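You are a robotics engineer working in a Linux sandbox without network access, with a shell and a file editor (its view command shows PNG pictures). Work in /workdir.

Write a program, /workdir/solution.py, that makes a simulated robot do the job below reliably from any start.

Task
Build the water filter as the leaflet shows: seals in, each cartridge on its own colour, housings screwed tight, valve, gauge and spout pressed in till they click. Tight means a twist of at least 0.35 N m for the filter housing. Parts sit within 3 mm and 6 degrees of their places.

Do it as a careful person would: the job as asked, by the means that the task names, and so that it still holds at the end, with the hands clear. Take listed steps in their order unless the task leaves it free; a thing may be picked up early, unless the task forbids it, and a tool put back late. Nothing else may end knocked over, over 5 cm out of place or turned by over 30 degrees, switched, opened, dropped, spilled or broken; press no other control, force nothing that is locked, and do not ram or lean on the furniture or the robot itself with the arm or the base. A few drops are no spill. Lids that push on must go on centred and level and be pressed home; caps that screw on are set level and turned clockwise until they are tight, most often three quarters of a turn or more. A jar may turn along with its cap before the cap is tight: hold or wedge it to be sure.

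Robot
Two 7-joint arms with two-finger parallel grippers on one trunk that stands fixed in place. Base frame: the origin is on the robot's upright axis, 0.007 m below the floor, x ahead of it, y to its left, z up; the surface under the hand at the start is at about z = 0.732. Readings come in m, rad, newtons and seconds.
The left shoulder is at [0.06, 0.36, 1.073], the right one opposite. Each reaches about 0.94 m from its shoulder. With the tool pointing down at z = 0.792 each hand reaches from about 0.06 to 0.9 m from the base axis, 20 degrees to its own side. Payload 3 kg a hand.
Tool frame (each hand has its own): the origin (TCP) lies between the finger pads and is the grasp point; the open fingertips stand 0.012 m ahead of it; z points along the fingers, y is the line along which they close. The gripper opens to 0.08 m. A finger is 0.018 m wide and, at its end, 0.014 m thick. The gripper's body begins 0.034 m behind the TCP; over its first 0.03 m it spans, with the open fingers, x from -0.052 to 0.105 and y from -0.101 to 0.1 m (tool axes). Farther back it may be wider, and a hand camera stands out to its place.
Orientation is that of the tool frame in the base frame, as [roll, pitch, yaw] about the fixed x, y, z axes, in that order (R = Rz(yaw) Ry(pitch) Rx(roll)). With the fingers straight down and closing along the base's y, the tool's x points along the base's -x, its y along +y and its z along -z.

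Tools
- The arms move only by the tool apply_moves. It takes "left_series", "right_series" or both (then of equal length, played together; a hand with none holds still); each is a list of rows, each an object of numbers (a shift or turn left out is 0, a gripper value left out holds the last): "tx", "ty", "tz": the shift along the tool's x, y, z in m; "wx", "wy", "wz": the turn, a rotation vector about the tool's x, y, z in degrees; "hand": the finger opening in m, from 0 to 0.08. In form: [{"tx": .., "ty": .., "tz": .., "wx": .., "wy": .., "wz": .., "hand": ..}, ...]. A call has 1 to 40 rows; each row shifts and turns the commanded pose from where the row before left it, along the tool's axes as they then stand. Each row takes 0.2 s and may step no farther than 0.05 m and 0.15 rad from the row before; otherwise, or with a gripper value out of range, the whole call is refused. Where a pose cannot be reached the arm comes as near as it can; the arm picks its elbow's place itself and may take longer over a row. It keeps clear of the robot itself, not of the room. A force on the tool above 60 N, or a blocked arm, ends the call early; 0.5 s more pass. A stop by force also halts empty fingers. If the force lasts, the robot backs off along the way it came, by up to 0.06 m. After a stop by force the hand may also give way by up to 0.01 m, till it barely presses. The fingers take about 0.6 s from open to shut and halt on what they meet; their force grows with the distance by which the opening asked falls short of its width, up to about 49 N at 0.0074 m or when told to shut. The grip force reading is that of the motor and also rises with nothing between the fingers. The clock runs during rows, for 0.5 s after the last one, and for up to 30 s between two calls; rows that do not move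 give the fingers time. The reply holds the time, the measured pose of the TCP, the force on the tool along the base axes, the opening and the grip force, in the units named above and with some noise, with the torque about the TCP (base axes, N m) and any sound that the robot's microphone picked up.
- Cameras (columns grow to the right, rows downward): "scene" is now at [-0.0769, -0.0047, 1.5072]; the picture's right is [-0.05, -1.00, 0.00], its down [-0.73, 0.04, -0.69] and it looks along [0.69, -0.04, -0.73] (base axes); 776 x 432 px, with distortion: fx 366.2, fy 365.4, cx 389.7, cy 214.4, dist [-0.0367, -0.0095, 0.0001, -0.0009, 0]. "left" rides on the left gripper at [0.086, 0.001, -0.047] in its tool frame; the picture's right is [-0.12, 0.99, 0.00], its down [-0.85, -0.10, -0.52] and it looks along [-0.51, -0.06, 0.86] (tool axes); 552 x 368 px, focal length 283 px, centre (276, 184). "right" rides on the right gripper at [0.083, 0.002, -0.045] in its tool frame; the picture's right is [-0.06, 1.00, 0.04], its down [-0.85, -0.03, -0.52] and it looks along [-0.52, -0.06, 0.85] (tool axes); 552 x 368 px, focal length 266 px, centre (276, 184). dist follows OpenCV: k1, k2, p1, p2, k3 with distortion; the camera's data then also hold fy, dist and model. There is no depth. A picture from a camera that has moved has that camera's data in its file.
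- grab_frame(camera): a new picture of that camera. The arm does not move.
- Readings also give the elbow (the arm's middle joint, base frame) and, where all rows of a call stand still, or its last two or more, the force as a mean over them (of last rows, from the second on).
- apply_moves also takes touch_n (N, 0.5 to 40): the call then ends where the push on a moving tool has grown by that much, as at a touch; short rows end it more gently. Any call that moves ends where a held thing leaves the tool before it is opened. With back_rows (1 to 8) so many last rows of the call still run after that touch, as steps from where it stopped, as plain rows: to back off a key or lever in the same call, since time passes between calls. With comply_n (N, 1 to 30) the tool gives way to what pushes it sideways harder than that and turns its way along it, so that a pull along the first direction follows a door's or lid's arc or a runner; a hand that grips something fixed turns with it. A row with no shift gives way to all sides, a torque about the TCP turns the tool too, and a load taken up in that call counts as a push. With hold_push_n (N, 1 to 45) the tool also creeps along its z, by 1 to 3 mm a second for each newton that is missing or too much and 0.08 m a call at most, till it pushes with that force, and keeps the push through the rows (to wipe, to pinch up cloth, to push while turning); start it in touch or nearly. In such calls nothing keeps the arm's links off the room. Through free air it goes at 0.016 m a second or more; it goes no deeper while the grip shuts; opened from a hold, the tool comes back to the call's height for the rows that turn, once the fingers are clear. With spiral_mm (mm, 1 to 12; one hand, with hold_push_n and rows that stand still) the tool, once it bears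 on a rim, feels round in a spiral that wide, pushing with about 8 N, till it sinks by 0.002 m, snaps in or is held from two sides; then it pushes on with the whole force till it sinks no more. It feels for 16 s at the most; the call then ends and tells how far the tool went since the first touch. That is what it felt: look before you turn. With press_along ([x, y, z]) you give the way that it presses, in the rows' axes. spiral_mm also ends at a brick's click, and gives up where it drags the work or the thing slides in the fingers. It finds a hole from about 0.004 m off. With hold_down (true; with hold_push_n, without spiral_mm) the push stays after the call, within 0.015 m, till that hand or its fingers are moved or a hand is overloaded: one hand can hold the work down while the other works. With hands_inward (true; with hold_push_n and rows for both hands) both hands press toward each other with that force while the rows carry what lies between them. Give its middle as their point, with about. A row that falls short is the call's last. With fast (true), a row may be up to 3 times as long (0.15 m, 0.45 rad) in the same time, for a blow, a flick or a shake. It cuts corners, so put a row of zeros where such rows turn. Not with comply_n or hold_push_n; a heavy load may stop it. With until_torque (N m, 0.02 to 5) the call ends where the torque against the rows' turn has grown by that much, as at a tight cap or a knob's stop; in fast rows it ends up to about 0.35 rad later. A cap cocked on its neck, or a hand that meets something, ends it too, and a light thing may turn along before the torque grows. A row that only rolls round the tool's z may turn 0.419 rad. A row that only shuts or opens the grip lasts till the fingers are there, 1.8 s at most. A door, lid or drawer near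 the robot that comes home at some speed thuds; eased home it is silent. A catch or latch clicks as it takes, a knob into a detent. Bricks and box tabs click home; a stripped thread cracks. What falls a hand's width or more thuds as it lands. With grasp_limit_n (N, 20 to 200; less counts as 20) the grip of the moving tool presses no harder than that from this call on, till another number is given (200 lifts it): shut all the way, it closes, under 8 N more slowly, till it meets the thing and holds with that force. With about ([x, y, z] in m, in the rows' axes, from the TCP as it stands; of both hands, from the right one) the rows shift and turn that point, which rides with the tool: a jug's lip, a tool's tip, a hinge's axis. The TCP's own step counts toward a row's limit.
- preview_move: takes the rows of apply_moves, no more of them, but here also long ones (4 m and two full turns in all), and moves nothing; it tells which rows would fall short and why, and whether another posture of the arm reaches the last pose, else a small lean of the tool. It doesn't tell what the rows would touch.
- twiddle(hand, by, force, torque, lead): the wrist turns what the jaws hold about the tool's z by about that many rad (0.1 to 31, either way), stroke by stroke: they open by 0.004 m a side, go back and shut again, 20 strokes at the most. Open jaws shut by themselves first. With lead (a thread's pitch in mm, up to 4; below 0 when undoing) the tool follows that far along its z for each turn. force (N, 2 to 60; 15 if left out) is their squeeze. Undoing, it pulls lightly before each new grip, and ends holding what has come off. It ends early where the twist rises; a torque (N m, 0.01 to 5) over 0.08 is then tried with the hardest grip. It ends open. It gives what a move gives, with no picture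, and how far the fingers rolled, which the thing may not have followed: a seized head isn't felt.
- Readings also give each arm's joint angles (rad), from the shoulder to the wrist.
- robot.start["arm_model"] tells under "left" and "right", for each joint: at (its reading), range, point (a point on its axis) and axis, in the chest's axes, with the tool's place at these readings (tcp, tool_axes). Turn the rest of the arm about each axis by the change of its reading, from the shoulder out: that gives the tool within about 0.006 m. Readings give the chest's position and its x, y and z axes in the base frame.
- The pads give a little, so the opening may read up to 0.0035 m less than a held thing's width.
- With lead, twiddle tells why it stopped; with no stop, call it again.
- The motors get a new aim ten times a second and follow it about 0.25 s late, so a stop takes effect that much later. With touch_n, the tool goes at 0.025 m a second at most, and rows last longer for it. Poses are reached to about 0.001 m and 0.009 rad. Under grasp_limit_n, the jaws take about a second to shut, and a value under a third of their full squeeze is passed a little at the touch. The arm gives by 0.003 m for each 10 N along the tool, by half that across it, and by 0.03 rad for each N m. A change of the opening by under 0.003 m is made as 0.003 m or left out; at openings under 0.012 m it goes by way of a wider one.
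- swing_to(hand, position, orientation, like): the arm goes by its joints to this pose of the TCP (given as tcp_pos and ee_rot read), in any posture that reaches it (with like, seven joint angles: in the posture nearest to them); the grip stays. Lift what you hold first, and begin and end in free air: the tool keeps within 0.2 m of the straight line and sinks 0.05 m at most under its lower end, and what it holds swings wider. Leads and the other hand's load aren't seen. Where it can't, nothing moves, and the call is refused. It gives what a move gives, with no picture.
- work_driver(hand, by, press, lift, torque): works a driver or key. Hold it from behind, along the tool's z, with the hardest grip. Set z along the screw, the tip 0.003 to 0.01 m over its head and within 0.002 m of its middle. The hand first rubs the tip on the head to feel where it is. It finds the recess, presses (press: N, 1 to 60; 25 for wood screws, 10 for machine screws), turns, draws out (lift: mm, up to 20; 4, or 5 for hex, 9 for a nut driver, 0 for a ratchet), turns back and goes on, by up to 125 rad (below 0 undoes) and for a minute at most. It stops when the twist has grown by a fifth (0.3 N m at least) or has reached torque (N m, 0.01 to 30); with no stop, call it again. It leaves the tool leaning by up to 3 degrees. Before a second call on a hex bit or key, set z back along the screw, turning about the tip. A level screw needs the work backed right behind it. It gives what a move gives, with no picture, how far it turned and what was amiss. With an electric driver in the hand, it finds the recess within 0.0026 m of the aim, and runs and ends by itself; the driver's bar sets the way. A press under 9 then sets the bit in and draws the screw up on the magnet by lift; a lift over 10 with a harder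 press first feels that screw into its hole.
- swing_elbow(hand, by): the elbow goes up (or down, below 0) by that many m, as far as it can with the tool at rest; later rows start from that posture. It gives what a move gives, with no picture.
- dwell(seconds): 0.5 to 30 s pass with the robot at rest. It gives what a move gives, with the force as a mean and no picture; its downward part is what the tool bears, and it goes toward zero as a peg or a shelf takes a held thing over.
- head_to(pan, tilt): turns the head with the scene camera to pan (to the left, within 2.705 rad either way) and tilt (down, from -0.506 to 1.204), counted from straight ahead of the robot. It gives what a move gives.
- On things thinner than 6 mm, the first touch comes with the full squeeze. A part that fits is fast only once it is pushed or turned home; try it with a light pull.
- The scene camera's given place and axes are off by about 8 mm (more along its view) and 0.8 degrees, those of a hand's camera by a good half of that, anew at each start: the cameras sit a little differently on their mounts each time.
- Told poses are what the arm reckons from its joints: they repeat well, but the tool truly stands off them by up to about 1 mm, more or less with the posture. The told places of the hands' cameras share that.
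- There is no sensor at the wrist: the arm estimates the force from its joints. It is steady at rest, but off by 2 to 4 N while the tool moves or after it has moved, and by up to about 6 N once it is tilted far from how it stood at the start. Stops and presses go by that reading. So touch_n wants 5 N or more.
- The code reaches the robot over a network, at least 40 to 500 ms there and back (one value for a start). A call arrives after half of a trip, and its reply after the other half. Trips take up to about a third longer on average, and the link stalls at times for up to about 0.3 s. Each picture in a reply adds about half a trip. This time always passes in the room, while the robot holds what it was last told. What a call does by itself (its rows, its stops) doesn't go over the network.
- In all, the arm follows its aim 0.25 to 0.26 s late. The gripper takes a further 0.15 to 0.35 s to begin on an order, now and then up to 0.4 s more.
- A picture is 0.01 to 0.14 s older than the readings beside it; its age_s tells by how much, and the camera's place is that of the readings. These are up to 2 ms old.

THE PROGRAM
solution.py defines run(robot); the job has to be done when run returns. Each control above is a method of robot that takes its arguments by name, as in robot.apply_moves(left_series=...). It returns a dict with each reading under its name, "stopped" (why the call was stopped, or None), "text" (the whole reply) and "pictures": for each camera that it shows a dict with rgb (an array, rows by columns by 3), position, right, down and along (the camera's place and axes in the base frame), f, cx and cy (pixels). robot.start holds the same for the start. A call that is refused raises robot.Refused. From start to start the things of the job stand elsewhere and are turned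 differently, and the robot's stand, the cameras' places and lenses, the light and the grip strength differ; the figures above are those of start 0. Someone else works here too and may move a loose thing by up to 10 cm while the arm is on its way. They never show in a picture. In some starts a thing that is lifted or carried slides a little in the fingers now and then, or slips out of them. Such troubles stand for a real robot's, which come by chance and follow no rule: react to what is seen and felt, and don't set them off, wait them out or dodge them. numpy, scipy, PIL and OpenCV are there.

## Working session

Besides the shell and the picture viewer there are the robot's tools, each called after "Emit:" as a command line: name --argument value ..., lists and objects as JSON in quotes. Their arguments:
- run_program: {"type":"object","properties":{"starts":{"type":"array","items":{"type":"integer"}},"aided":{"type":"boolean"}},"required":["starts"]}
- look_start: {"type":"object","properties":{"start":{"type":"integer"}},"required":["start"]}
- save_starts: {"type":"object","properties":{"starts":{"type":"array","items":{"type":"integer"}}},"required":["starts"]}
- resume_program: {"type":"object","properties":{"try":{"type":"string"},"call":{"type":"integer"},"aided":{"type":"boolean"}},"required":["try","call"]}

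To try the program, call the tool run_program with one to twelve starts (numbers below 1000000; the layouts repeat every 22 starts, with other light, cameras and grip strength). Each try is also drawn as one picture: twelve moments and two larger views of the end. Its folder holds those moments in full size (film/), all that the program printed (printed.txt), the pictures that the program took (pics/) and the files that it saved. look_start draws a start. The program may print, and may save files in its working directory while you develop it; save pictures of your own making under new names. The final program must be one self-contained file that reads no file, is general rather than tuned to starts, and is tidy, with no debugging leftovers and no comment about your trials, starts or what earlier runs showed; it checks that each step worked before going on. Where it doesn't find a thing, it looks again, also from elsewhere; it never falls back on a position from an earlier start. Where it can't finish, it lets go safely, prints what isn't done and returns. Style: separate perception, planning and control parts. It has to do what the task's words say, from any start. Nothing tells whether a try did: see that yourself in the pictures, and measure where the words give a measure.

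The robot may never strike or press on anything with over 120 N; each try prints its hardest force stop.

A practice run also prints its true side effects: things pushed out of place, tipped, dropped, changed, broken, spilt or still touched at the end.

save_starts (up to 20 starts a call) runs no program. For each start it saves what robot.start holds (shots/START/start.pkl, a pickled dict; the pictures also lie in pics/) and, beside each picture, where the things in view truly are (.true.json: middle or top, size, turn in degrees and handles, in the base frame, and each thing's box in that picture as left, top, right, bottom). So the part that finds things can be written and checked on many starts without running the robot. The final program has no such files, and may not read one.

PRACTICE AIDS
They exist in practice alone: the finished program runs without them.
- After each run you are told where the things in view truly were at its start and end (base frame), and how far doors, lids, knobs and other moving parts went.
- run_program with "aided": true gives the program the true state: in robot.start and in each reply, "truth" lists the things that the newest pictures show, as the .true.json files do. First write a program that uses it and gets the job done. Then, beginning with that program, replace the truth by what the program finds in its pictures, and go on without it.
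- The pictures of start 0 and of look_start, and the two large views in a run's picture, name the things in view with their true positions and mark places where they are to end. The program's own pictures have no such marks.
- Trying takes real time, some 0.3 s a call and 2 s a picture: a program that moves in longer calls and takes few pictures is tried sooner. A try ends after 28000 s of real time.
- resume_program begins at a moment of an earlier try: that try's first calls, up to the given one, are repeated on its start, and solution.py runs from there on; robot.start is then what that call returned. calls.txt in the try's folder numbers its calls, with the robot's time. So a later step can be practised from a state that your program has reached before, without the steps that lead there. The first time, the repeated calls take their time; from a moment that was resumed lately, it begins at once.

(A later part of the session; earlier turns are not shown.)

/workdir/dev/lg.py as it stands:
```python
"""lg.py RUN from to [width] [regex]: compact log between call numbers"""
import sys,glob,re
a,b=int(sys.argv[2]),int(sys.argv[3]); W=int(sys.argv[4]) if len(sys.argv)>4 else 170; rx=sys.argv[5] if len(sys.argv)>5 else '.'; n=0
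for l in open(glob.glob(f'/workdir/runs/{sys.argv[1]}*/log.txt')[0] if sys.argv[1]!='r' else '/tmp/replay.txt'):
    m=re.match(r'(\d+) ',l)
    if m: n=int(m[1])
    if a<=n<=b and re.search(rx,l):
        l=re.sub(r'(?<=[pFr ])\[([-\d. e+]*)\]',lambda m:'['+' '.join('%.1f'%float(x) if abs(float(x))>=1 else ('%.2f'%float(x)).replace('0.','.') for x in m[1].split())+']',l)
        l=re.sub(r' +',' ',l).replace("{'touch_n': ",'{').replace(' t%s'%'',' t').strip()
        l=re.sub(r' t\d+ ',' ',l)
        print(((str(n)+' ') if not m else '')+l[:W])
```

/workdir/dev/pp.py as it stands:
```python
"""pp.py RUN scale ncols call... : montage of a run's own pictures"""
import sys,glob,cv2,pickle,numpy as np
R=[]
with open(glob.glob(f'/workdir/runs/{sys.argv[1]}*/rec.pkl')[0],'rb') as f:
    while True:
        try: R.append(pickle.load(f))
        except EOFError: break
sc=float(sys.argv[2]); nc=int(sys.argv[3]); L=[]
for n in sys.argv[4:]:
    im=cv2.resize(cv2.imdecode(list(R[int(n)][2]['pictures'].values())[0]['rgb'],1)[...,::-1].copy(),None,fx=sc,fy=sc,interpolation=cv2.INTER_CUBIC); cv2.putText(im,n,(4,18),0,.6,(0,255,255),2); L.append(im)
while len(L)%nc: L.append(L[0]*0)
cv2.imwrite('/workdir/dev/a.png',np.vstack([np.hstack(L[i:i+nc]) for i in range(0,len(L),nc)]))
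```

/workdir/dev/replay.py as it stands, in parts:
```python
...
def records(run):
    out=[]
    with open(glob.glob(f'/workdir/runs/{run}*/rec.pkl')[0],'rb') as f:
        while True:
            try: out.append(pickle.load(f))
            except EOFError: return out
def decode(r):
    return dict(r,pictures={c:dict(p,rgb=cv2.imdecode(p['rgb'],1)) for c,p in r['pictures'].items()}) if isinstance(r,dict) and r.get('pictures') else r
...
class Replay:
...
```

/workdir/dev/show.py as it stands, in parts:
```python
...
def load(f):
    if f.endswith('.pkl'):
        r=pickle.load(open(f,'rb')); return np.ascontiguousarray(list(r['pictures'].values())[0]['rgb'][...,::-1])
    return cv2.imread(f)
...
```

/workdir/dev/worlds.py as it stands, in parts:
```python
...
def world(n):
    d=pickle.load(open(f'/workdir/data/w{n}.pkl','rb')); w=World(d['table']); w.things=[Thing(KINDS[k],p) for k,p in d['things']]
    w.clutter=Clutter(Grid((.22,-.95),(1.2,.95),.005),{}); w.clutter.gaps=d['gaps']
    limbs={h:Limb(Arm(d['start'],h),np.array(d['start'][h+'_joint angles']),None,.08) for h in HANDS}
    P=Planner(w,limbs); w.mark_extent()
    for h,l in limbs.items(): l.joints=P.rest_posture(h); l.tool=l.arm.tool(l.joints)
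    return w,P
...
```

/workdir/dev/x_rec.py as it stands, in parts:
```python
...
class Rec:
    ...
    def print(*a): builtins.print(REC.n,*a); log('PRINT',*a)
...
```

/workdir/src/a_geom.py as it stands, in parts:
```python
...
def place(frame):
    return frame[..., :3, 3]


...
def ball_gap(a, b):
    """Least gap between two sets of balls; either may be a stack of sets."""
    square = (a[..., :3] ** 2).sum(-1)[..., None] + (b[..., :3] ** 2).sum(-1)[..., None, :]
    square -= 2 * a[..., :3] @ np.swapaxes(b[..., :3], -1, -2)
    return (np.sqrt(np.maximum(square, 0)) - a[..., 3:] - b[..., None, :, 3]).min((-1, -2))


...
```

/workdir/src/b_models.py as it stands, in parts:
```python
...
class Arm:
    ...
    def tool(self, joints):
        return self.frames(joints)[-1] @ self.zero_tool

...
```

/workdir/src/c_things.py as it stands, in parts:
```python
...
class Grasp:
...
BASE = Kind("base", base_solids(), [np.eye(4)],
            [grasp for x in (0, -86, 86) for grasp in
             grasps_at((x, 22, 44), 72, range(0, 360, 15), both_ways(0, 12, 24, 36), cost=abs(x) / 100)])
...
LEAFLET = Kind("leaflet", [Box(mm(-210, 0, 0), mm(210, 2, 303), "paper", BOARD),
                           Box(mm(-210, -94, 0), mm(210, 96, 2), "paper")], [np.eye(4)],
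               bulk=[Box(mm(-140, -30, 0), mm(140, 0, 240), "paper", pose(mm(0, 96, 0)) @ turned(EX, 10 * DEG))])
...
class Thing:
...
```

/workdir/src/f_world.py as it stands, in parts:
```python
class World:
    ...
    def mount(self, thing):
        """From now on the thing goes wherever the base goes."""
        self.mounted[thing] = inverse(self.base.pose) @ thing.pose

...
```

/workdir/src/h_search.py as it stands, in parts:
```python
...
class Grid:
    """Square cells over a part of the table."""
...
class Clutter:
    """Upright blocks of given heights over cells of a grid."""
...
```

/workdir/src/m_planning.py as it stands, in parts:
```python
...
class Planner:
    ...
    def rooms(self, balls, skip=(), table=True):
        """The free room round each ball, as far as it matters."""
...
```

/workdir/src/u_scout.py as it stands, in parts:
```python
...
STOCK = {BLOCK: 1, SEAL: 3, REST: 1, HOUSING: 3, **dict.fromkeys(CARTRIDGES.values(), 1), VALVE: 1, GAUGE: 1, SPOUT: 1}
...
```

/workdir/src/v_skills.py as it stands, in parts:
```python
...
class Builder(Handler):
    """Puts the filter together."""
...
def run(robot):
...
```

```bash
cd /workdir && python dev/lg.py 033_start23 0 205 200 'black cartridge|PRINT' | cut -c1-160; python dev/lg.py 033_start23 352 371 200 | cut -c1-190; python dev/lg.py 033_start23 578 597 260 | grep -v "found" | cut -c1-250; grep -n "60 N\|6[0-9] N" runs/033_start25/log.txt | cut -c1-300
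```

```text
25 found black cartridge 0.31 [582.2 551.6 766.8]
46 found black cartridge 0.08 [265.4 -479.0 766.5]
46 found black cartridge 0.20 [372.2 -531.8 736.0]
133 ===== black cartridge
133 PRINT black cartridge: no black cartridge can be seen
162 found black cartridge 0.16 [605.8 542.7 766.5]
162 found black cartridge 0.19 [567.6 582.7 736.0]
162 ===== black cartridge
165 refresh black cartridge moved [-.42 -2.4 .00] 0.0deg sup 0.07 like 0.26 TE [118.6 -199.3 .50] yaw -125.0 tilt 0
165 PRINT black cartridge: the black cartridge is not where it was
200 found black cartridge 0.67 [723.6 340.9 766.5]
200 ===== black cartridge
203 refresh black cartridge moved [-.71 -1.2 .00] 0.0deg sup 0.66 like 1.00 TE [1.1 1.3 .50] yaw -125.0 tilt 0
352 r grip 66 p[448.7 90.6 871.1] F[-1.3 -.30 -1.8] T[ 0.01 -0.14 -0.08] w66.6
353 r rows1 p[450.6 90.7 871.0] F[-1.9 .00 -1.7] T[-0.05 -0.21 -0.1 ] w66.6
354 r rows9 p[450.8 90.9 870.7] F[-1.9 -.70 -2.0] T[ 0.03 -0.24 -0.03] w66.6
355 r grip 0 p[450.6 91.4 870.8] F[-2.1 -.60 -1.9] T[ 0.04 -0.19 -0.02] w55.9
356 r rows1 p[450.6 91.5 870.8] F[-3.5 -2.6 4.7] T[-0.01 -0.13 -0.03] w55.9
357 r rows9 {'until_torque': 0.7} p[449.0 90.7 869.3] F[-7.6 -3.9 3.2] T[ 0.08 -0.19 -0.05] w55.9
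358 r grip 66 p[448.9 90.6 869.3] F[-1.5 -.40 -1.9] T[ 0.05 -0.15 -0.05] w65.8
359 r rows1 p[450.7 90.9 869.3] F[-2.0 .00 -2.1] T[-0.02 -0.2 -0.07] w65.8
360 r rows9 p[451.1 91.4 869.3] F[-2.3 -.30 -1.8] T[ 0.04 -0.16 -0.09] w65.8
361 r grip 0 p[450.8 91.3 869.2] F[-2.1 -.20 -1.9] T[ 0.06 -0.15 -0.07] w55.9
362 r rows1 p[450.8 91.3 869.2] F[-3.6 -2.2 4.7] T[ 0.02 -0.08 -0.1 ] w55.9
363 r rows9 {'until_torque': 0.7} p[448.5 90.5 867.7] F[-10.7 -7.2 2.7] T[ 0.21 -0.25 -0.17] w55.9
364 r grip 66 p[448.5 90.5 867.8] F[-1.2 -.90 -3.1] T[ 0.12 -0.14 -0.12] w66.0
365 r rows1 p[450.8 90.7 867.6] F[-1.6 -.40 -3.5] T[ 0.06 -0.16 -0.16] w66.0
366 r rows9 p[451.2 90.6 868.1] F[-1.2 .80 -1.0] T[-0.07 -0.09 -0.19] w66.0
367 r grip 0 p[451.1 91.6 867.8] F[-.90 3.9 -.50] T[-0.09 -0.07 -0.11] w56.7
368 r rows1 p[451.2 91.6 867.8] F[-6.0 -2.8 19.3] T[-0.25 0.03 -0.13] w56.7
369 r rows12 {'until_torque': 0.45} p[451.5 90.7 867.4] F[-5.9 -6.7 17.6] T[-0.07 0.19 -0.04] w56.7
370 pic right
370 refresh base moved [3.4 3.3 .00] 0.2deg sup 0.06 like 0.07 TE [16.9 44.3 1.3] yaw 7.0 tilt 0
370 PRINT housing over the white cartridge: the base is not where it was
371 r grip 66 p[451.5 90.7 867.4] F[-.90 -.10 -2.0] T[ 0.06 0.05 -0.06] w66.8
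578 r rows2 {12.0} p[506.3 -114.2 740.2] F[.00 .30 -2.0] T[-0.02 0.02 -0.21] w8.3
579 r rows5 {8.0} p[506.8 -114.1 731.9] F[-.20 -.40 1.2] T[-0.15 0.09 -0.21] w8.3
580 r grip 18 p[506.9 -113.9 731.2] F[1.0 -.10 -1.3] T[-0.06 0.19 -0.15] w17.3
581 r rows2 p[519.0 -113.9 789.4] F[.30 -.10 -2.9] T[ 0. 0.1 -0.21] w17.3
582 r swing p[563.4 -164.7 850.3] F[.70 1.1 -2.0] T[-0.09 0.21 -0.09] w17.3 q[0.15 0.47 0.11 2.02 0.46 1.01 0.77]
583 pic right
584 r swing p[584.5 -157.4 843.5] F[.50 .90 -1.7] T[-0.08 0.21 -0.1 ] w17.3 q[ 0.12 0.52 0.18 1.96 0.25 0.96 -1.99]
585 pic right
586 r swing p[578.7 -84.4 844.8] F[-1.1 -2.3 -2.2] T[ 0.05 0.07 -0.3 ] w17.3 q[-0.15 0.83 0.77 1.66 -0.5 1.32 -3.24]
587 pic right
587 relocate valve moved [2.8 .02 .00] 3.2deg TE [.12 .40 -1.4] yaw 87.0 tilt 90
587 pick ['right tilt 66 w33 cost 5.3', None]
588 r grip 47 p[578.4 -84.0 845.2] F[-1.2 -2.5 -2.3] T[ 0.07 0.06 -0.32] w47.3
589 r swing p[564.3 -125.7 786.5] F[-1.1 .60 -2.5] T[-0.02 0.03 -0.25] w47.3 q[ 0.08 0.69 0.32 1.87 -0.02 1. -2.65]
590 pic right
590 refresh valve moved [3.5 -1.2 .00] 2.7deg sup 0.54 like 0.89 TE [-3.3 1.6 -1.4] yaw 87.0 tilt 90
591 r rows2 {8.0} p[542.9 -123.8 732.0] F[-1.4 .70 -1.3] T[-0.07 -0.06 -0.23] w47.3
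592 r grip 0 p[542.8 -123.8 731.9] F[-1.4 .80 -1.2] T[-0.08 -0.08 -0.22] w31.8
593 r rows5 p[542.7 -124.0 802.0] F[-.70 .00 -2.3] T[-0.09 0.1 -0.25] w31.8
594 r swing p[464.5 -44.1 819.7] F[-1.9 -2.6 .40] T[ 0.25 -0.15 -0.27] w31.8 ['stopped (right hand): F passed its limit at 60 N (the readings are from after the stop); the commanded pose is now the measured one'] q[ 0.62 0.54 0.04 1.96 -0.03 1.12 0.0
594 PRINT valve: the right arm was stopped on its way: stopped (right hand): the force on the tool passed its limit at 60 N (the readings are from after the stop); the commanded pose is now the measured one
595 r rows5 p[464.3 -44.2 901.6] F[-.90 -2.8 -2.6] T[ 0.1 0.03 -0.28] w31.8
596 r swing p[499.5 -166.6 802.2] F[-.60 -2.3 -.20] T[ 0.07 -0.02 -0.33] w31.8 q[ 0.24 0.48 0.17 2.13 -0.12 0.95 -3.09]
597 r rows2 {12.0} p[498.9 -166.8 740.3] F[-2.2 -1.0 -1.6] T[-0.02 -0.16 -0.24] w31.8
185:118 r rows10  t272 p[ 607.1 -237.1  787.5] F[-1.1  0.3  6.3] T[ 0.03 -0.1   0.28] w21.6 ['stopped in row 10 (right hand): F passed its limit at 61 N (the readings are from after the stop); the commanded pose is now the measured one']
```

```bash
cd /workdir && python dev/lg.py 033_start23 325 352 200 | grep -v "pic " | cut -c1-200; python dev/lg.py 033_start23 372 600 200 'PRINT|=====|refresh base|in_seat|pick|stroke|refresh housing' | cut -c1-150; python dev/lg.py 033_start25 100 128 200 | cut -c1-200
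```

```text
325 refresh housing moved [1.3 .39 .00] 0.2deg sup 0.49 like 0.91 TE [.73 -.13 -.20] yaw 81.0 tilt 90
326 r rows2 {8.0} p[493.7 -204.2 747.3] F[-.40 -.20 -2.0] T[-0.1 0.19 -0.29] w79.6
327 r grip 0 p[493.8 -204.3 747.2] F[-.50 -.20 -1.8] T[-0.11 0.17 -0.29] w55.8
328 r rows5 p[493.3 -204.4 816.5] F[.30 .80 -2.8] T[-0.12 0.22 -0.21] w55.8
329 r swing p[494.2 43.1 997.6] F[-.10 3.6 -3.5] T[-0.13 0.12 -0.03] w55.6 q[ 0.02 0.18 0.63 2.18 0.87 0.72 -1.35]
330 r swing p[450.3 87.6 986.0] F[1.0 3.3 -1.7] T[-0.22 0.21 0.04] w55.8 q[-0.04 0.2 0.85 2.25 1.02 0.49 -1.78]
331 l swing p[568.8 220.9 835.3] F[-2.7 -1.3 .50] T[ 0.05 -0.12 -0.08] w47.5 q[ 0.1 0.59 -0.05 1.91 0.71 1.3 -2.91]
333 refresh base moved [-1.0 .99 .00] 0.4deg sup 0.71 like 0.72 TE [-.08 .19 1.2] yaw 7.0 tilt 0
333 load slid [.91 .62 -.40] r[-.28 -.11 -.00] in base [-86.7 21.3 150.0] r[.44 .05 90.0] sup [.55 .60 .67 .00] d [.28 .13] TE [-.38 1.5 1.5] yaw 172.0 tilt 0 | base 0.75 1.25] yaw 7.0 tilt 0
334 r rows4 {12.0} p[450.4 88.8 881.5] F[.90 4.0 -.80] T[-0.22 0.08 -0.08] w55.6
336 refresh base moved [-.17 -.11 .00] 0.3deg sup 0.61 like 0.65 TE [-.33 .86 1.2] yaw 7.0 tilt 0
336 load slid [-.70 .08 -.20] r[.02 .26 -.03] in base [-86.0 20.8 46.5] r[-.31 .33 90.0] sup [.38 .54 .54 .47] d [.28 .13] TE [-.54 1.4 .96] yaw 172.0 tilt 0 | base 8 0.48 1.25] yaw 7.0 tilt 0
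337 r rows2 {12.0} p[450.7 89.2 881.1] F[.30 3.8 -1.5] T[-0.12 0.06 -0.09] w55.6
339 refresh base moved [.06 -.23 .00] 0.1deg sup 0.62 like 0.69 TE [-.43 .71 1.2] yaw 7.0 tilt 0
339 load slid [.20 .04 .21] r[.01 -.06 -.02] in base [-85.7 22.8 45.7] r[.08 -.14 90.0] sup [.46 .56 .57 .48] d [.28 .13] TE [-.70 .97 .70] yaw 172.0 tilt 1 | base 7 0.41 1.25] yaw 7.0 tilt 0
340 r rows7 {8.0} p[450.2 88.7 872.7] F[.60 3.8 -1.8] T[-0.03 0.18 -0.02] w55.6 ["stopped in row 7 (right hand): F changed by as much as was asked; the commanded pose now lies on the row's line, as fa
341 r rows1 {8.0} p[450.2 88.7 872.7] F[.20 .70 .00] T[ 0.17 0.37 -0.04] w55.6
342 r grip 66 p[450.1 89.4 871.5] F[1.0 3.6 -1.8] T[-0.04 0.07 -0.06] w65.7
343 r rows2 p[454.2 49.5 915.8] F[-.10 3.9 -1.6] T[-0.25 0.08 -0.09] w65.7
343 stroke -4.30 of -4.30 right tilt 0 w58 cost 0.3
344 r grip 66 p[454.4 49.3 915.8] F[-.10 4.0 -1.8] T[-0.25 0.09 -0.09] w65.7
345 r swing p[448.3 96.2 980.1] F[-.40 1.5 -4.0] T[ 0. 0.05 -0.18] w65.7 q[ 0.05 0.24 0.77 2.17 0.4 0.59 -2.38]
346 r swing p[449.5 90.5 932.5] F[-3.0 1.6 .50] T[-0.18 -0.28 -0.13] w65.7 q[ 0.29 0.37 0.59 2.02 -0.28 0.83 -2.75]
347 refresh base moved [1.5 .54 .00] 0.2deg sup 0.64 like 0.73 TE [-2.0 -.14 1.2] yaw 6.0 tilt 0
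348 r rows2 {8.0} p[451.2 90.7 872.4] F[-1.9 -.50 -1.0] T[ 0. -0.2 -0.17] w65.7
349 r grip 0 p[450.7 91.6 872.6] F[-1.4 .00 -1.0] T[ 0.03 -0.11 -0.13] w56.5
350 r rows1 p[450.7 91.6 872.6] F[-2.8 -1.9 5.4] T[-0.01 -0.04 -0.13] w56.5
351 r rows9 {'until_torque': 0.7} p[448.8 90.6 871.1] F[-6.7 -2.6 2.3] T[ 0.03 -0.15 -0.11] w56.5
352 r grip 66 p[448.7 90.6 871.1] F[-1.3 -.30 -1.8] T[ 0.01 -0.14 -0.08] w66.6
404 refresh base moved [.00 .00 .00] 0.0deg sup 0.76 like 0.80 TE [.77 .18 1.2] yaw 7.0 tilt 0
404 in_seat 0.50 [-85.2 21.0 31.9] r[-.69 -.28 -.00] TE [.17 .44 .58] yaw -133.0 tilt 0
404 ===== housing over the white cartridge
404 stroke -4.30 of -4.30 right tilt 0 w58 cost 0.4
407 refresh base moved [2.7 .04 .00] 0.0deg sup 0.63 like 0.63 TE [-1.9 .14 1.2] yaw 7.0 tilt 0
412 refresh base moved [2.9 3.3 .00] 0.3deg sup 0.06 like 0.06 TE [19.0 45.3 1.2] yaw 7.0 tilt 0
412 PRINT housing over the white cartridge: the base is not where it was
445 refresh base moved [.01 .05 .00] 0.0deg sup 0.72 like 0.77 TE [.96 -.72 1.2] yaw 7.0 tilt 0
445 in_seat 0.50 [-86.7 20.8 31.6] r[-.72 .23 -.00] TE [1.4 .02 .89] yaw -168.0 tilt 0
445 ===== housing over the white cartridge
445 stroke -4.30 of -4.30 right tilt 0 w58 cost 0.4
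448 refresh base moved [2.7 .02 .00] 0.0deg sup 0.65 like 0.83 TE [-1.8 -.73 1.2] yaw 7.0 tilt 0
453 refresh base moved [.97 4.2 .00] 0.6deg sup 0.03 like 0.00 TE [5.2 21.7 1.2] yaw 7.0 tilt 0
453 PRINT housing over the white cartridge: the base is not where it was
486 refresh base moved [-.00 .03 .00] 0.0deg sup 0.74 like 0.77 TE [.84 .10 1.2] yaw 7.0 tilt 0
486 in_seat 0.52 [-86.2 20.9 31.1] r[-.75 -.00 .00] TE [1.1 .24 1.4] yaw 166.0 tilt 0
486 ===== housing over the white cartridge
486 stroke -4.30 of -4.30 right tilt 0 w58 cost 0.4
489 refresh base moved [2.7 .15 .00] 0.0deg sup 0.63 like 0.55 TE [-1.9 -.06 1.2] yaw 7.0 tilt 0
494 refresh base moved [.09 -.32 .00] 0.1deg sup 0.59 like 0.54 TE [-1.9 -.74 1.2] yaw 7.0 tilt 0
497 refresh base moved [-.08 -.23 .00] 0.1deg sup 0.59 like 0.59 TE [-1.9 -.50 1.2] yaw 7.0 tilt 0
502 refresh base moved [-.32 .01 .00] 0.1deg sup 0.54 like 0.82 TE [-1.5 -.52 1.2] yaw 7.0 tilt 0
502 refresh housing moved [-.97 -.99 -3.4] 0.5deg sup 0.44 like 0.94 [-86.4 20.8 28.6] r[-.38 -.24 -.01] TE [-.82 .63 3.9] yaw 163.0 tilt 0
502 ===== housing over the orange cartridge
502 pick ['right tilt 0 w58 cost 0.3', None]
505 refresh housing moved [-.49 .37 .00] 0.0deg sup 0.47 like 0.91 TE [.82 .01 .50] yaw -160.0 tilt 0
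513 refresh base moved [-2.0 .27 .00] 0.0deg sup 0.64 like 0.71 TE [.43 -.78 1.2] yaw 7.0 tilt 0
516 refresh base moved [-.28 -.22 .00] 0.0deg sup 0.65 like 0.67 TE [.87 -.66 1.2] yaw 7.0 tilt 0
520 stroke -4.30 of -4.30 right tilt 0 w58 cost 0.2
523 refresh base moved [2.9 -.76 .00] 0.3deg sup 0.66 like 0.77 TE [-1.9 .08 1.2] yaw 7.0 tilt 0
546 refresh base moved [-.30 -.77 .00] 0.0deg sup 0.67 like 0.71 TE [-1.6 .85 1.2] yaw 7.0 tilt 0
549 refresh base moved [-.11 -.58 .00] 0.0deg sup 0.66 like 0.63 TE [-1.5 1.4 1.2] yaw 7.0 tilt 0
552 refresh base moved [-.75 .27 .00] 0.0deg sup 0.67 like 0.67 TE [-.73 1.2 1.2] yaw 7.0 tilt 0
555 refresh base moved [-.52 -1.2 .00] 1.0deg sup 0.68 like 0.65 TE [-.39 1.1 1.2] yaw 6.0 tilt 0
560 refresh base moved [.25 -.10 .00] 0.3deg sup 0.59 like 0.76 TE [-.65 .25 1.2] yaw 7.0 tilt 0
560 refresh housing moved [-.07 1.1 -3.5] 1.0deg sup 0.49 like 0.96 [85.8 21.7 28.5] r[-.84 .21 14.8] TE [-.27 -.44 4.0] yaw 174.0 tilt 0
560 ===== valve
569 pick ['right tilt 78 w10 cost 1.3', 'right tilt 78 w10 cost 10.8']
587 pick ['right tilt 66 w33 cost 5.3', None]
594 PRINT valve: the right arm was stopped on its way: stopped (right hand): the force on the tool passed its limit at 60 N (the readings are from aft
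100 pic right
100 refresh base moved [-.09 .07 .00] 0.1deg sup 0.75 like 0.73 TE [.56 .59 1.1] yaw 174.0 tilt 0
100 load slid [.21 .03 -.17] r[-.20 -.03 -.00] in base [-85.8 21.7 48.3] r[-.10 .09 134.7] sup [.37 .55 .75 .78] d [.36 .12] TE [-.21 5.9 4.0] yaw -162.0 tilt 4 | base 0.63 1.05] yaw 174.0 tilt 0
101 r rows6 {8.0} p[624.2 -216.5 788.8] F[.30 -.60 2.4] T[0.02 0.03 0.35] w5.8
102 r grip 12 p[624.2 -216.5 788.9] F[.30 -.50 2.5] T[0. 0.03 0.33] w12.6
103 r rows2 p[623.8 -220.9 848.5] F[1.3 -.40 .80] T[0.07 0.13 0.15] w12.6
103 stroke 1.57 of 1.57 right tilt 0 w15 cost 1.9
104 r grip 22 p[624.1 -220.8 848.7] F[1.0 .00 1.4] T[-0.02 0.07 0.14] w21.6
105 l swing p[415.3 -16.5 1024.3] F[3.3 -2.4 .20] T[0.46 0.14 0.28] w79.9 q[ 0.95 -0.09 0.1 2.58 -1.98 1.01 -2.4 ]
106 l swing p[477.3 374.8 1145.1] F[2.0 -1.0 -.90] T[ 0.25 -0.14 0.11] w79.9 q[ 0.44 -0.54 -0.1 2.58 -1.12 1.26 -1.91]
107 l swing p[300.3 499.6 1172.0] F[1.1 .00 .70] T[ 0.04 0. -0.11] w79.9 q[-0.04 -0.98 -0.33 2.57 -0.27 1.53 -1.41]
108 r swing p[603.8 -214.6 880.7] F[.10 -1.1 1.8] T[-0.06 -0.08 0.03] w21.6 q[ 1.09 0.54 -0.92 2.1 0.87 0.92 1.57]
109 r swing p[605.0 -236.5 853.6] F[-.70 -.70 1.8] T[0.06 0.07 0.15] w21.6 q[ 1.37 0.91 -1.2 2.1 1.09 0.98 1.75]
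110 pic right
110 refresh base moved [.50 .13 .00] 0.1deg sup 0.75 like 0.90 TE [.09 .49 1.1] yaw 173.0 tilt 0
111 r rows2 p[605.2 -236.4 793.8] F[.30 .10 2.0] T[-0.05 0.01 0.19] w21.6
112 r rows9 p[606.7 -237.1 788.5] F[-10.4 -2.8 50.6] T[1. 0.89 0.43] w22.7
113 r rows13 p[605.7 -236.2 793.5] F[-.30 -1.1 1.2] T[ 0.06 -0.04 0.12] w21.6
114 r rows9 p[606.1 -235.9 787.7] F[-18.2 -1.8 50.5] T[ 1.2 -0.26 0.39] w20.9
115 r rows13 p[605.7 -236.5 793.3] F[-1.2 1.1 .20] T[-0.09 -0.11 0.2 ] w21.6
116 r rows9 p[606.9 -237.4 786.9] F[-11.9 -4.3 51.5] T[0.97 0.83 0.37] w22.3
117 r rows13 p[605.5 -236.3 792.8] F[-1.7 -.30 1.4] T[ 0.01 -0.13 0.08] w21.6
118 r rows10 p[607.1 -237.1 787.5] F[-1.1 .30 6.3] T[ 0.03 -0.1 0.28] w21.6 ['stopped in row 10 (right hand): F passed its limit at 61 N (the readings are from after the stop); the commanded pose is n
119 r rows13 p[605.9 -235.3 792.7] F[.20 .60 .80] T[-0.13 0.02 0.14] w21.6
120 r rows11 p[606.0 -236.0 783.6] F[-13.5 -2.9 55.4] T[0.65 0.21 0.24] w21.6
121 r rows13 p[605.1 -235.4 791.9] F[-.60 .50 1.1] T[ 0.01 -0.09 0.15] w21.6
122 r rows11 p[605.9 -235.5 776.0] F[-14.9 -1.9 44.4] T[0.09 0.03 0.22] w21.2
123 r rows13 p[605.4 -235.3 791.9] F[-.50 -.30 .70] T[ 0.09 -0.13 0.04] w21.6
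124 r rows11 p[605.4 -235.3 776.1] F[-15.7 .10 43.0] T[-0.06 0.12 0.34] w22.0
125 r rows3 p[605.5 -235.5 851.2] F[-.10 .40 .20] T[-0.13 0.05 0.15] w21.6
126 pic right
127 r swing p[610.5 -209.2 866.1] F[-1.0 1.1 .70] T[-0.21 -0.04 0.14] w21.6 q[ 1.06 0.63 -0.87 1.99 0.64 0.98 0.59]
128 r swing p[622.9 -227.9 845.4] F[-.60 .60 1.9] T[-0.07 -0.01 0.18] w21.6 q[ 0.81 0.65 -0.6 1.86 0.26 1.03 -0.62]
```

```bash
cd /workdir && python dev/pp.py 033_start25 0.8 3 99 100 110 && cp dev/a.png dev/b.png && python dev/pp.py 033_start23 0.8 3 370 412 453 && python -c "
import cv2,numpy as np
cv2.imwrite('dev/a.png',np.vstack([cv2.imread('dev/b.png'),cv2.imread('dev/a.png')]))"; python dev/lg.py 033_start25 85 100 220 'load slid'
```

```text
91 load slid [.85 .40 1.1] r[1.4 -.96 .16] in base [-86.1 21.3 99.7] r[.41 -2.4 135.3] sup [.81 .48 .74 .76] d [.36 .12] TE [1.4 .42 .62] yaw -161.0 tilt 0 | base 0.52 1.05] yaw 174.0 tilt 0
94 load slid [-1.0 -.19 .60] r[.43 -.64 -.16] in base [-86.8 23.0 47.6] r[.76 -.42 135.0] sup [.68 .51 .75 .76] d [.36 .12] TE [.02 1.3 .69] yaw -162.0 tilt 2 | base 0.59 1.05] yaw 174.0 tilt 0
97 load slid [-3.7 -1.9 3.3] r[.97 -1.1 -.22] in base [-87.3 26.0 44.3] r[.79 -1.6 135.2] sup [.34 .56 .74 .75] d [.36 .12] TE [-.29 6.4 4.0] yaw -162.0 tilt 2 | base 0.66 1.05] yaw 174.0 tilt 0
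100 load slid [.21 .03 -.17] r[-.20 -.03 -.00] in base [-85.8 21.7 48.3] r[-.10 .09 134.7] sup [.37 .55 .75 .78] d [.36 .12] TE [-.21 5.9 4.0] yaw -162.0 tilt 4 | base 0.63 1.05] yaw 174.0 tilt 0
```

View /workdir/dev/a.png

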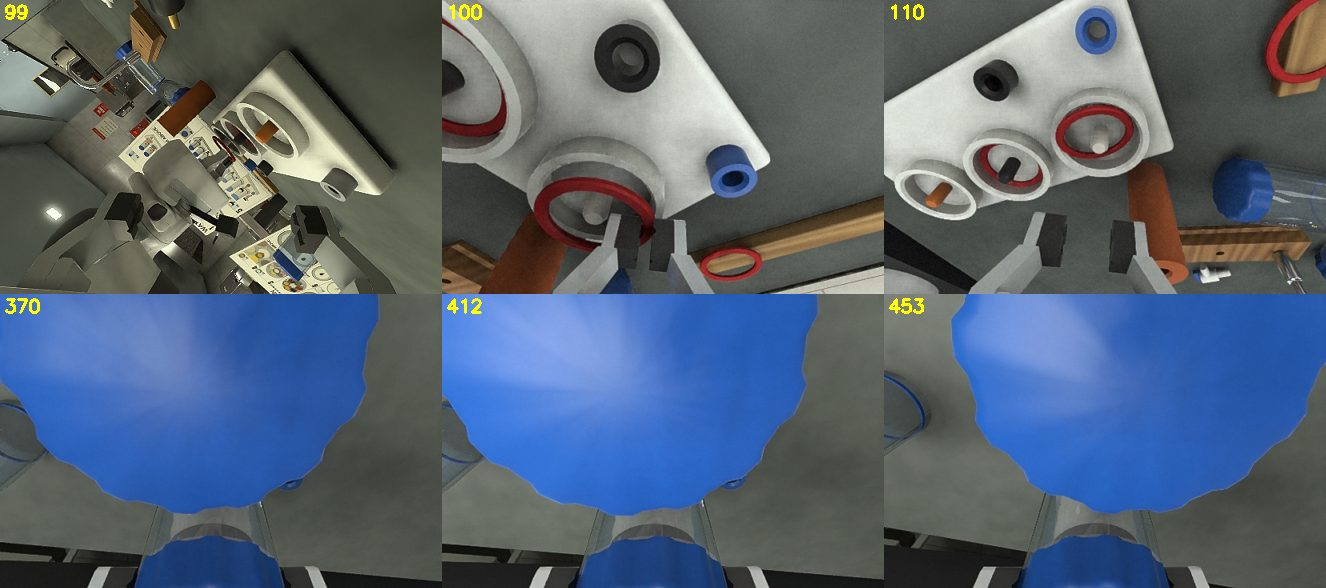

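```bash
cd /workdir && cat dev/replay.py dev/c3.py; cat src/b_models.py
```

```text
"""replay.py RUN [upto] [own]: runs the current src (or the run's own solution) against a recording; log in /tmp/replay.txt"""
import glob,sys,pickle,cv2,numpy as np
if 'own' in sys.argv:
    exec(compile(open(glob.glob(f'/workdir/runs/{sys.argv[1]}*/solution.py')[0]).read(),'own','exec'),globals())
else:
    for f in sorted(glob.glob('/workdir/src/[a-z]_*.py'))+['/workdir/dev/x_rec.py']: exec(compile(open(f).read(),f,'exec'),globals())
def records(run):
    out=[]
    with open(glob.glob(f'/workdir/runs/{run}*/rec.pkl')[0],'rb') as f:
        while True:
            try: out.append(pickle.load(f))
            except EOFError: return out
def decode(r):
    return dict(r,pictures={c:dict(p,rgb=cv2.imdecode(p['rgb'],1)) for c,p in r['pictures'].items()}) if isinstance(r,dict) and r.get('pictures') else r
class End(BaseException): pass
class Replay:
    replay=True
    class Refused(Exception): pass
    def __init__(s,run,upto=None): s.R=records(run)[:upto]; s.start=decode(s.R[0][2]); s.i=0
    def __getattr__(s,name):
        def f(**kw):
            s.i+=1
            if s.i>=len(s.R): raise End(f'end of record at {s.i}: {name}')
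            if s.R[s.i][0]!=name: raise End(f'diverged at {s.i}: {name} vs {s.R[s.i][0]}')
            if isinstance(s.R[s.i][2],str): raise s.Refused(s.R[s.i][2])
            return decode(s.R[s.i][2])
        return f
if __name__=='__main__':
    try: run(Replay(sys.argv[1],int(sys.argv[2])+1 if len(sys.argv)>2 else None))
    except End as e: print(e)
import sys; __name__='x'; A=sys.argv[1:]
exec(open('/workdir/dev/replay.py').read())
def views_of(run):
    R=records(run); start=decode(R[0][2])
    class Rb: pass
    rb=Rb(); rb.start=start; rig=Rig(rb); w=World(.73); sc=Scout(rig,Tactician(Planner(w,rig.limbs)),None); out={}
    for i,(n,k,r) in enumerate(R[1:],1):
        if isinstance(r,str): continue
        if n=='grab_frame':
            rig.picture=lambda c: decode(r)['pictures'][c]; v=sc.view(k['camera']); v.truth=r.get('truth',[]); v.hand=k['camera']; out[i]=v
        else: rig.note(r)
    for c in sc.cameras.values(): c.grey=table_colour([v for v in list(out.values())[:10] if v.camera is c],.725)
    return sc,out
def true_base(v):
    t=[t for t in v.truth if 'base' in t['name']]
    return t and flat_pose(*t[0]['centre'][:2],t[0]['foot_top_z'][0],t[0]['yaw']*DEG)

class REC: n=0; truth=[]


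# ======================================================================================
# Models: the robot
# ======================================================================================

MAX_OPENING = 80 * MM


def ball_grid(xs, ys, zs, radius):
    return mm(*[(x, y, z, radius) for x in xs for y in ys for z in zs])


# In the tool's frame; the finger's y counts outward from the face of its pad.
FINGER_BALLS = np.vstack([ball_grid((-6.5, 6.5), (2.5, 11.5), (9.5, -3.5), 2.5), ball_grid((-2, 2), (7,), (4,), 7),
                          ball_grid((-3, 3), (13,), (-11,), 7), ball_grid((-3, 3), (17,), (-20, -28), 8)])
CAMERA_BALLS = mm((93, 0, -66, 25), (68, 0, -79, 11), (50, 0, -87, 11))
PALM_BALLS = np.vstack([ball_grid((-9, 9), np.linspace(-92, 92, 11), (-46,), 13),
                        ball_grid((0,), np.linspace(-80, 80, 7), (-68, -93), 26),
                        ball_grid((-42,), (-6, 6), (-55, -73), 14), ball_grid((-22, 22), (-22, 22), (-124,), 20),
                        ball_grid((0,), (-70, 70), (-133,), 27), ball_grid((0,), (0,), (-100,), 34),
                        ball_grid((0,), (0,), (-150, -180, -210, -240), 52)])
TRUNK_BALLS = np.vstack([ball_grid((0,), (-120, 120), (700, 850, 1000), 170), ball_grid((-50,), (0,), (1250, 1450), 150)])


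def finger_balls(opening):
    """Both fingers' balls in the tool's frame, for one opening or an array of them."""
    one = FINGER_BALLS + np.asarray(opening)[..., None, None] * np.array([0, 0.5, 0, 0])
    return np.concatenate([one, one * (1, -1, 1, 1)], -2)


def hand_balls(opening):
    fingers = finger_balls(opening)
    rigid = np.vstack([PALM_BALLS, CAMERA_BALLS])
    return np.concatenate([fingers, np.broadcast_to(rigid, fingers.shape[:-2] + rigid.shape)], -2)


class Arm:
    """Kinematics of one arm, as a product of turns about its joints' axes."""

    SWIVELS = np.array([0, 4, -4, 10, -10, 18, -18, 28, -28, 40, -40, 55, -55, 75, -75, 100, -100, 135, -135, 180]) * DEG
    LEVERS = np.array([0.75, 0.75, 0.5, 0.55, 0.25, 0.25, 0.12])
    STRAIGHT_ELBOW = 0.47

    def __init__(self, start, hand):
        model = start["arm_model"][hand]
        chest = pose_from_axes(start["chest position"], start["chest axes"])
        self.zero, self.limits = np.array(model["at"]), np.array(model["range"])
        self.points, self.axes = apply(chest, model["point"]), unit(np.array(model["axis"]) @ chest[:3, :3].T)
        self.zero_tool = chest @ pose_from_axes(model["tcp"], model["tool_axes"])
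        self.shoulder, elbow, wrist = self.points[[1, 3, 5]]
        forearm = self.axes[4] * np.sign(self.axes[4] @ (wrist - elbow))
        upper = self.points[2] - self.shoulder
        self.links = [(1, self.shoulder + share * upper, 0.085) for share in (0, 0.3, 0.6)]
        self.links += [(2, self.shoulder + 0.85 * upper, 0.075)]
        self.links += [(2, elbow + side * self.axes[3], 0.075) for side in (-0.055, 0.055)]
        self.links += [(3, wrist - back * forearm, 0.072) for back in (0.33, 0.28, 0.22)]
        self.links += [(4, wrist - back * forearm + side * self.axes[5], radius)
                       for back, radius in ((0.16, 0.045), (0.11, 0.04), (0.06, 0.04), (0, 0.06)) for side in (-0.075, 0.075)]
        self.links += [(5, wrist, 0.062)]

    def frames(self, joints):
        """How each link has moved from the model's posture."""
        frame, result = np.eye(4), []
        for axis, point, angle in zip(self.axes, self.points, np.moveaxis(joints - self.zero, -1, 0)):
            axes = about(axis, angle)
            frame = frame @ pose(point - axes @ point, axes)
            result.append(frame)
        return result

    def tool(self, joints):
        return self.frames(joints)[-1] @ self.zero_tool

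    def shape(self, joints):
        """The tool's pose and the balls of the links."""
        frames = self.frames(joints)
        balls = [carried(frames[link], np.array([[*point, radius]])) for link, point, radius in self.links]
        return frames[-1] @ self.zero_tool, np.concatenate(balls, -2)

    def turn_pair(self, first, u, v):
        """Both pairs of angles by which two neighbouring joints bring u onto v; NaN where there are none."""
        a, b = self.axes[first], self.axes[first + 1]
        rest = (u * u).sum(-1) - (v @ a) ** 2 - (u @ b) ** 2
        across = np.sqrt(np.where(rest > -1e-6, np.maximum(rest, 0), np.nan))[..., None] * np.cross(a, b)
        middle = (v @ a)[..., None] * a + (u @ b)[..., None] * b + np.stack([across, -across])
        return angle_about(a, middle, v), angle_about(b, u, middle)

    def solve(self, tools):
        """Postures for a stack of poses: one for each swivel of the elbow and each branch, NaN where none exists."""
        axes, points = self.axes, self.points
        moves = tools @ inverse(self.zero_tool)
        shoulder = apply(inverse(moves), self.shoulder[None])[:, 0] - points[6]
        roll = angle_about(axes[6], shoulder, points[5] - points[6])[:, None] + self.SWIVELS
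        seen = (about(axes[6], roll) @ shoulder[:, None, :, None])[..., 0] + points[6] - points[5]
        upper, fore = self.shoulder - points[3], points[5] - points[3]
        cosine = (upper @ upper + fore @ fore - (seen * seen).sum(-1)) / (2 * norm(upper) * norm(fore))
        bent = angle_about(axes[3], fore, upper)
        elbow = bent - np.sign(bent) * np.arccos(np.where(np.abs(cosine) < 1, cosine, np.nan))
        twist, bend = self.turn_pair(4, seen, about(axes[3], -elbow) @ upper - fore)
        result = np.full((2,) + twist.shape + (7,), np.nan)
        index = np.nonzero(np.isfinite(twist))
        outer = [elbow[index[1:]], twist[index], bend[index], roll[index[1:]]]
        inner = moves[index[1], :3, :3]
        for axis, angle in zip(axes[:2:-1], outer[::-1]):
            inner = inner @ about(axis, -angle)
        pan, lift = self.inner_pair(inner @ axes[2])
        swivel = angle_about(axes[2], axes[3],
                             (about(axes[1], -lift) @ about(axes[0], -pan) @ (inner @ axes[3])[..., None])[..., 0])
        result[(slice(None),) + index] = np.stack(np.broadcast_arrays(pan, lift, swivel, *outer), -1)
        middle = self.limits.mean(1)
        result = middle + wrap(result + self.zero - middle)
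        return np.moveaxis(result, 2, 0).reshape(len(tools), -1, 7)

    def inner_pair(self, upper_arm):
        return self.turn_pair(0, np.broadcast_to(self.axes[2], upper_arm.shape), upper_arm)

    def strain(self, joints):
        """How awkward postures are; infinite at the joints' limits and for a straight arm."""
        room = np.minimum(joints - self.limits[:, 0], self.limits[:, 1] - joints)
        room[..., 3] = np.minimum(room[..., 3], joints[..., 3] - self.STRAIGHT_ELBOW)
        cost = 0.2 * joints[..., 0] ** 2 + 0.25 * joints[..., 2] ** 2 + 0.12 * joints[..., 4] ** 2
        cost += 12 * (np.maximum(0.5 - room, 0) ** 2).sum(-1)
        return np.where(room.min(-1) > 0.14, cost, np.inf)

    def travel(self, a, b):
        """About how far the arm's farthest point goes between two postures."""
        return norm((a - b) * self.LEVERS)
```

```bash
cd /workdir && cat > dev/state.py <<'E'
"""state.py RUN upto: replays the run's own program up to a call and pickles the world in plain form to /tmp/state_RUN_upto.pkl"""
import sys; __name__='x'; A=sys.argv[1:]; sys.argv.append('own')
exec(open('/workdir/dev/replay.py').read())
keep={}
_init=Builder.__init__
def init(s,r): _init(s,r); keep['b']=s
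Builder.__init__=init
stops=[int(a) for a in A[1:]]
class R2(Replay):
    def __getattr__(s,name):
        f=Replay.__getattr__(s,name)
        def g(**kw):
            if s.i in stops:
                b=keep['b']; w=b.world
                pickle.dump(dict(table=w.table,things=[(t.kind.name,t.pose,t in w.mounted) for t in w.things],
                  clutter=w.clutter and (w.clutter.grid.__dict__,w.clutter.gaps),extent=w.extent,
                  cams={h:(c.pose,c.grey) for h,c in b.scout.cameras.items()},
                  limbs={h:(l.joints,l.tool,l.opening,w.things.index(l.load) if l.load else None,l.grasp and l.grasp.__dict__) for h,l in b.rig.limbs.items()}),
                  open(f'/tmp/state_{A[0]}_{s.i}.pkl','wb'))
            return f(**kw)
        return g
try: run(R2(A[0],max(stops)+1))
except End as e: print(e)
E
cat >> dev/c3.py <<'E'
def load_state(run,n):
    S=pickle.load(open(f'/tmp/state_{run}_{n}.pkl','rb'))
    class Rb: pass
    rb=Rb(); rb.start=decode(records(run)[0][2]); b=Builder(rb); w=b.world; w.table=S['table']; w.extent=S['extent']
    K={k.name:k for k in [BASE,LEAFLET,*STOCK]}
    w.things=[Thing(K[k],p) for k,p,m in S['things']]
    for t,(k,p,m) in zip(w.things,S['things']):
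        if m: w.mount(t)
    if S['clutter']:
        g=Grid((0,0),(1,1),.1); g.__dict__=S['clutter'][0]; w.clutter=Clutter(g,{}); w.clutter.gaps=S['clutter'][1]
    for h,c in b.scout.cameras.items(): c.pose,c.grey=S['cams'][h]
    for h,l in b.rig.limbs.items():
        l.joints,l.tool,l.opening,i,g=S['limbs'][h]; l.load=None if i is None else w.things[i]; l.grasp=g and Grasp(**g)
    return b
E
export OMP_NUM_THREADS=1; time python dev/state.py 033_start23 47 593 670 2>&1 | tail -8
```

```text
133 black cartridge: no black cartridge can be seen
165 black cartridge: the black cartridge is not where it was
370 housing over the white cartridge: the base is not where it was
412 housing over the white cartridge: the base is not where it was
453 housing over the white cartridge: the base is not where it was
594 valve: the right arm was stopped on its way: stopped (right hand): the force on the tool passed its limit at 60 N (the readings are from after the stop); the commanded pose is now the measured one
671 end of record at 671: swing_to
real	4m22.934s
user	4m13.022s
sys	0m15.461s
```

```bash
cd /workdir && export OMP_NUM_THREADS=1; cat > /tmp/t1.py <<'E'
exec(open('/workdir/dev/c3.py').read())
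b=load_state('033_start23',593); R=records('033_start23'); p=b.planner; l=b.rig.limbs['right']
for t in b.world.things: print(t.kind.name,t.middle*1e3,t in b.world.mounted)
goal=np.array(R[594][1]['like']); print(l.joints,goal,R[594][1]['position']); stop=np.array(R[594][2]['right_joint angles']); print(stop,(stop-l.joints)/(goal-l.joints))
for s in np.linspace(0,1,11):
    q=l.joints+s*(goal-l.joints); balls=l.balls(q); r=p.rooms(balls); i=r.argmin(); print('%.1f'%s,place(l.arm.tool(q))*1e3,'room %.0f'%(r.min()*1e3),i,len(r),balls[i]*1e3,'other %.0f'%(ball_gap(balls,b.rig.limbs['left'].balls())*1e3))
balls=l.balls(stop); r=p.rooms(balls); i=r.argmin(); print(r.min(),i,balls[i]*1e3)
print(R[594][2]['t'],R[593][2]['t'])
E
python /tmp/t1.py; ls runs/033_start23/film; python dev/lg.py 033_start23 597 760 170 'PRINT|pick|reloc|refresh valve|found valve|in_seat|load slid'; python dev/lg.py 033_start23 664 678 200
```

```text
base [536.65  76.75 746.39] False
seal [534.03  98.59 746.5 ] True
seal [448.64  88.36 746.5 ] True
seal [619.42 108.83 746.5 ] True
black cartridge [534.03  98.59 794.5 ] True
white cartridge [448.64  88.35 794.5 ] True
orange cartridge [619.42 108.82 794.5 ] True
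housing [534.03  98.59 818.87] True
leaflet [968.48 140.46 848.68] False
block [ 687.87 -211.31  724.  ] False
rest [778.06  92.1  723.5 ] False
housing [619.42 108.82 818.88] True
gauge [ 847.96 -185.66  730.17] False
spout [ 744.69 -263.94  795.73] False
leaflet [1006.37  647.85  848.68] False
housing [448.64  88.35 818.87] True
valve [ 532.83 -124.65  795.5 ] False
[ 0.07  0.62  0.36  1.95 -0.04  0.99 -2.67] [0.23 0.55 0.26 2.1  1.12 1.18 0.56] [0.4376012422449226, 0.01866609645253932, 0.8524953591862758]
[ 0.62  0.54  0.04  1.96 -0.03  1.12  0.02] [3.35 1.25 3.33 0.08 0.01 0.67 0.83]
0.0 [ 542.6  -124.46  801.9 ] room 50 0 116 [ 531.95 -142.4   795.95    2.5 ] other 507
0.1 [ 525.78 -111.37  802.6 ] room 50 0 116 [ 508.92 -124.67  799.41    2.5 ] other 504
0.2 [509.96 -97.65 804.45] room 50 0 116 [ 489.32 -104.37  804.44    2.5 ] other 502
0.3 [495.33 -83.41 807.41] room 50 0 116 [473.86 -82.58 810.5    2.5 ] other 501
0.4 [482.06 -68.77 811.43] room 50 0 116 [462.77 -60.5  816.95   2.5 ] other 500
0.5 [470.3  -53.87 816.43] room 50 0 116 [455.71 -39.28 823.17   2.5 ] other 475
0.6 [460.16 -38.87 822.31] room 50 0 116 [451.94 -19.82 828.67   2.5 ] other 462
0.7 [451.76 -23.94 828.97] room 47 86 116 [462.06  -7.   800.61   4.75] other 458
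0.8 [445.17  -9.26 836.3 ] room 35 42 116 [508.05  36.96 903.91  13.  ] other 460
0.9 [440.45   5.01 844.18] room 18 42 116 [527.9   41.08 885.55  13.  ] other 438
1.0 [437.6   18.67 852.47] room 13 6 116 [452.75  44.16 854.55   2.5 ] other 432
-0.0026754704490037917 66 [439.79  38.16 880.53  26.  ]
1281.8 1277.3
00_0s.png
01_38s.png
02_97s.png
03_176s.png
04_249s.png
05_344s.png
06_596s.png
07_825s.png
08_1094s.png
09_1282s.png
10_1504s.png
11_1710s.png
637 found valve 0.54 [486.7 -172.8 725.5]
637 in_seat 0.06 [-117.2 -45.7 31.4] r[-4.9 .29 -92.0] TE [62.1 -198.7 -49.9] yaw 116.0 tilt 90
643 found valve 0.44 [487.1 -173.4 725.5]
643 found valve 0.44 [487.1 -173.5 725.5]
643 relocate valve moved [.39 -.64 .00] 0.9deg TE [.04 1.3 -1.5] yaw 116.0 tilt 90
643 pick ['right tilt 66 w33 cost 5.4', None]
646 refresh valve moved [3.6 .66 .00] 2.8deg sup 0.54 like 0.91 TE [-3.5 .63 -1.5] yaw 116.0 tilt 90
653 load slid [.40 2.3 1.3] r[5.9 -3.8 -6.4] in base [-109.7 -45.9 99.0] r[5.7 -3.4 -140.5] sup [.29 .56 .45 .20] d [.28 .14] TE [-2.8 -1.4 -1.3] yaw -134.0 tilt 0 | base 3.3
658 load slid [-.98 -.11 .60] r[.54 .28 .54] in base [-116.4 -43.8 99.1] r[-1.3 .12 -149.5] sup [.27 .58 .47 .20] d [.28 .14] TE [-1.7 -1.1 .02] yaw -144.0 tilt 6 | base 3.39
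661 load slid [.14 .01 -.13] r[-.02 -.21 .12] in base [-114.4 -44.2 48.8] r[.05 .01 -150.1] sup [.41 .53 .46 .17] d [.28 .14] TE [-2.3 -.99 -.79] yaw -144.0 tilt 5 | base 3.0
669 refresh valve moved [3.1 5.7 -1.0] 12.3deg sup 0.45 like 0.84 [-116.1 -48.8 26.3] r[.18 -2.7 -162.9] TE [-3.1 -7.9 -.26] yaw -150.0 tilt 22
675 PRINT valve: the fingers met something on their way to the valve
709 found valve 0.06 [891.4 463.6 725.5]
709 found valve 0.07 [898.6 461.9 734.1]
709 in_seat 0.05 [-113.0 -44.0 24.9] r[1.7 3.4 -105.7] TE [9.8 .42 -5.2] yaw 139.0 tilt 113
709 PRINT valve: no valve can be seen
737 found valve 0.06 [891.2 464.4 725.5]
737 found valve 0.08 [897.0 465.5 734.1]
737 in_seat 0.08 [-111.4 -42.7 24.6] r[3.4 -.80 -83.6] TE [12.7 -1.6 -4.8] yaw 139.0 tilt 113
737 PRINT valve: no valve can be seen
664 r rows3 {'hold_push_n': 8, 'spiral_mm': 3.0} p[433.6 14.4 781.0] F[1.4 4.8 -.90] T[-0.16 0.25 0.09] w31.9 ['the right tool went since the first touch: [-0.0009, -0.0056, -0.0171]', 'stopped in row
665 r grip 41 p[433.9 14.3 781.0] F[1.5 4.7 -1.2] T[-0.16 0.23 0.08] w40.9
666 r rows2 p[460.0 -35.4 801.8] F[.00 6.4 -2.1] T[-0.22 0.18 0.1 ] w40.9
667 pic right
668 r swing p[440.3 -4.0 884.1] F[-.20 .10 -3.0] T[ 0.08 0.06 -0.21] w40.9 q[0.07 0.29 0.64 2.31 0.01 0.62 1.56]
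669 pic right
669 refresh base moved [3.9 4.6 .00] 0.4deg sup 0.75 like 0.71 TE [-.48 -1.5 1.2] yaw 5.0 tilt 0
669 refresh valve moved [3.1 5.7 -1.0] 12.3deg sup 0.45 like 0.84 [-116.1 -48.8 26.3] r[.18 -2.7 -162.9] TE [-3.1 -7.9 -.26] yaw -150.0 tilt 22
669 stroke 1.56 of 2.84 right tilt 20 w18 cost 4.5
670 r grip 26 p[440.4 -4.3 884.0] F[-.30 .20 -2.9] T[ 0.05 0.04 -0.2 ] w26.0
671 r swing p[383.6 11.2 914.0] F[-.80 .60 -2.8] T[ 0.08 -0.11 -0.19] w26.0 q[ 0.42 0.04 0.38 2.58 -0.67 0.25 1.04]
672 r swing p[408.7 21.6 838.4] F[-1.2 .90 -1.3] T[-0.04 -0.07 -0.17] w26.0 q[ 1.16 0.33 -0.38 2.49 -0.61 0.04 1.04]
673 pic right
673 refresh base moved [-1.3 -.43 .00] 0.0deg sup 0.71 like 0.48 TE [.82 -1.1 1.2] yaw 5.0 tilt 0
674 r rows2 {8.0} p[419.4 26.5 803.1] F[-2.4 1.8 -2.2] T[-0.08 -0.23 -0.31] w26.0 ["stopped in row 2 (right hand): F changed by as much as was asked; the commanded pose now lies on the row's line, as 
675 r rows1 {8.0} p[420.2 26.4 802.3] F[-.60 1.0 -2.8] T[ 0.02 -0.07 -0.26] w26.0 ["stopped in row 1 (right hand): F changed by as much as was asked; the commanded pose now lies on the row's line, as 
675 PRINT valve: the fingers met something on their way to the valve
676 r grip 32 p[420.2 26.5 802.5] F[-.60 1.0 -3.1] T[ 0.01 -0.07 -0.27] w31.9
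677 r rows2 p[400.7 18.4 858.7] F[-.90 1.5 -2.1] T[ 0.05 -0.03 -0.07] w31.9
678 r swing p[498.0 -276.0 1054.6] F[-1.3 .20 -2.1] T[-0.07 -0.07 -0.03] w31.9 q[ 0.66 -0.41 -0.41 2.56 -0.49 0.82 1.07]
```

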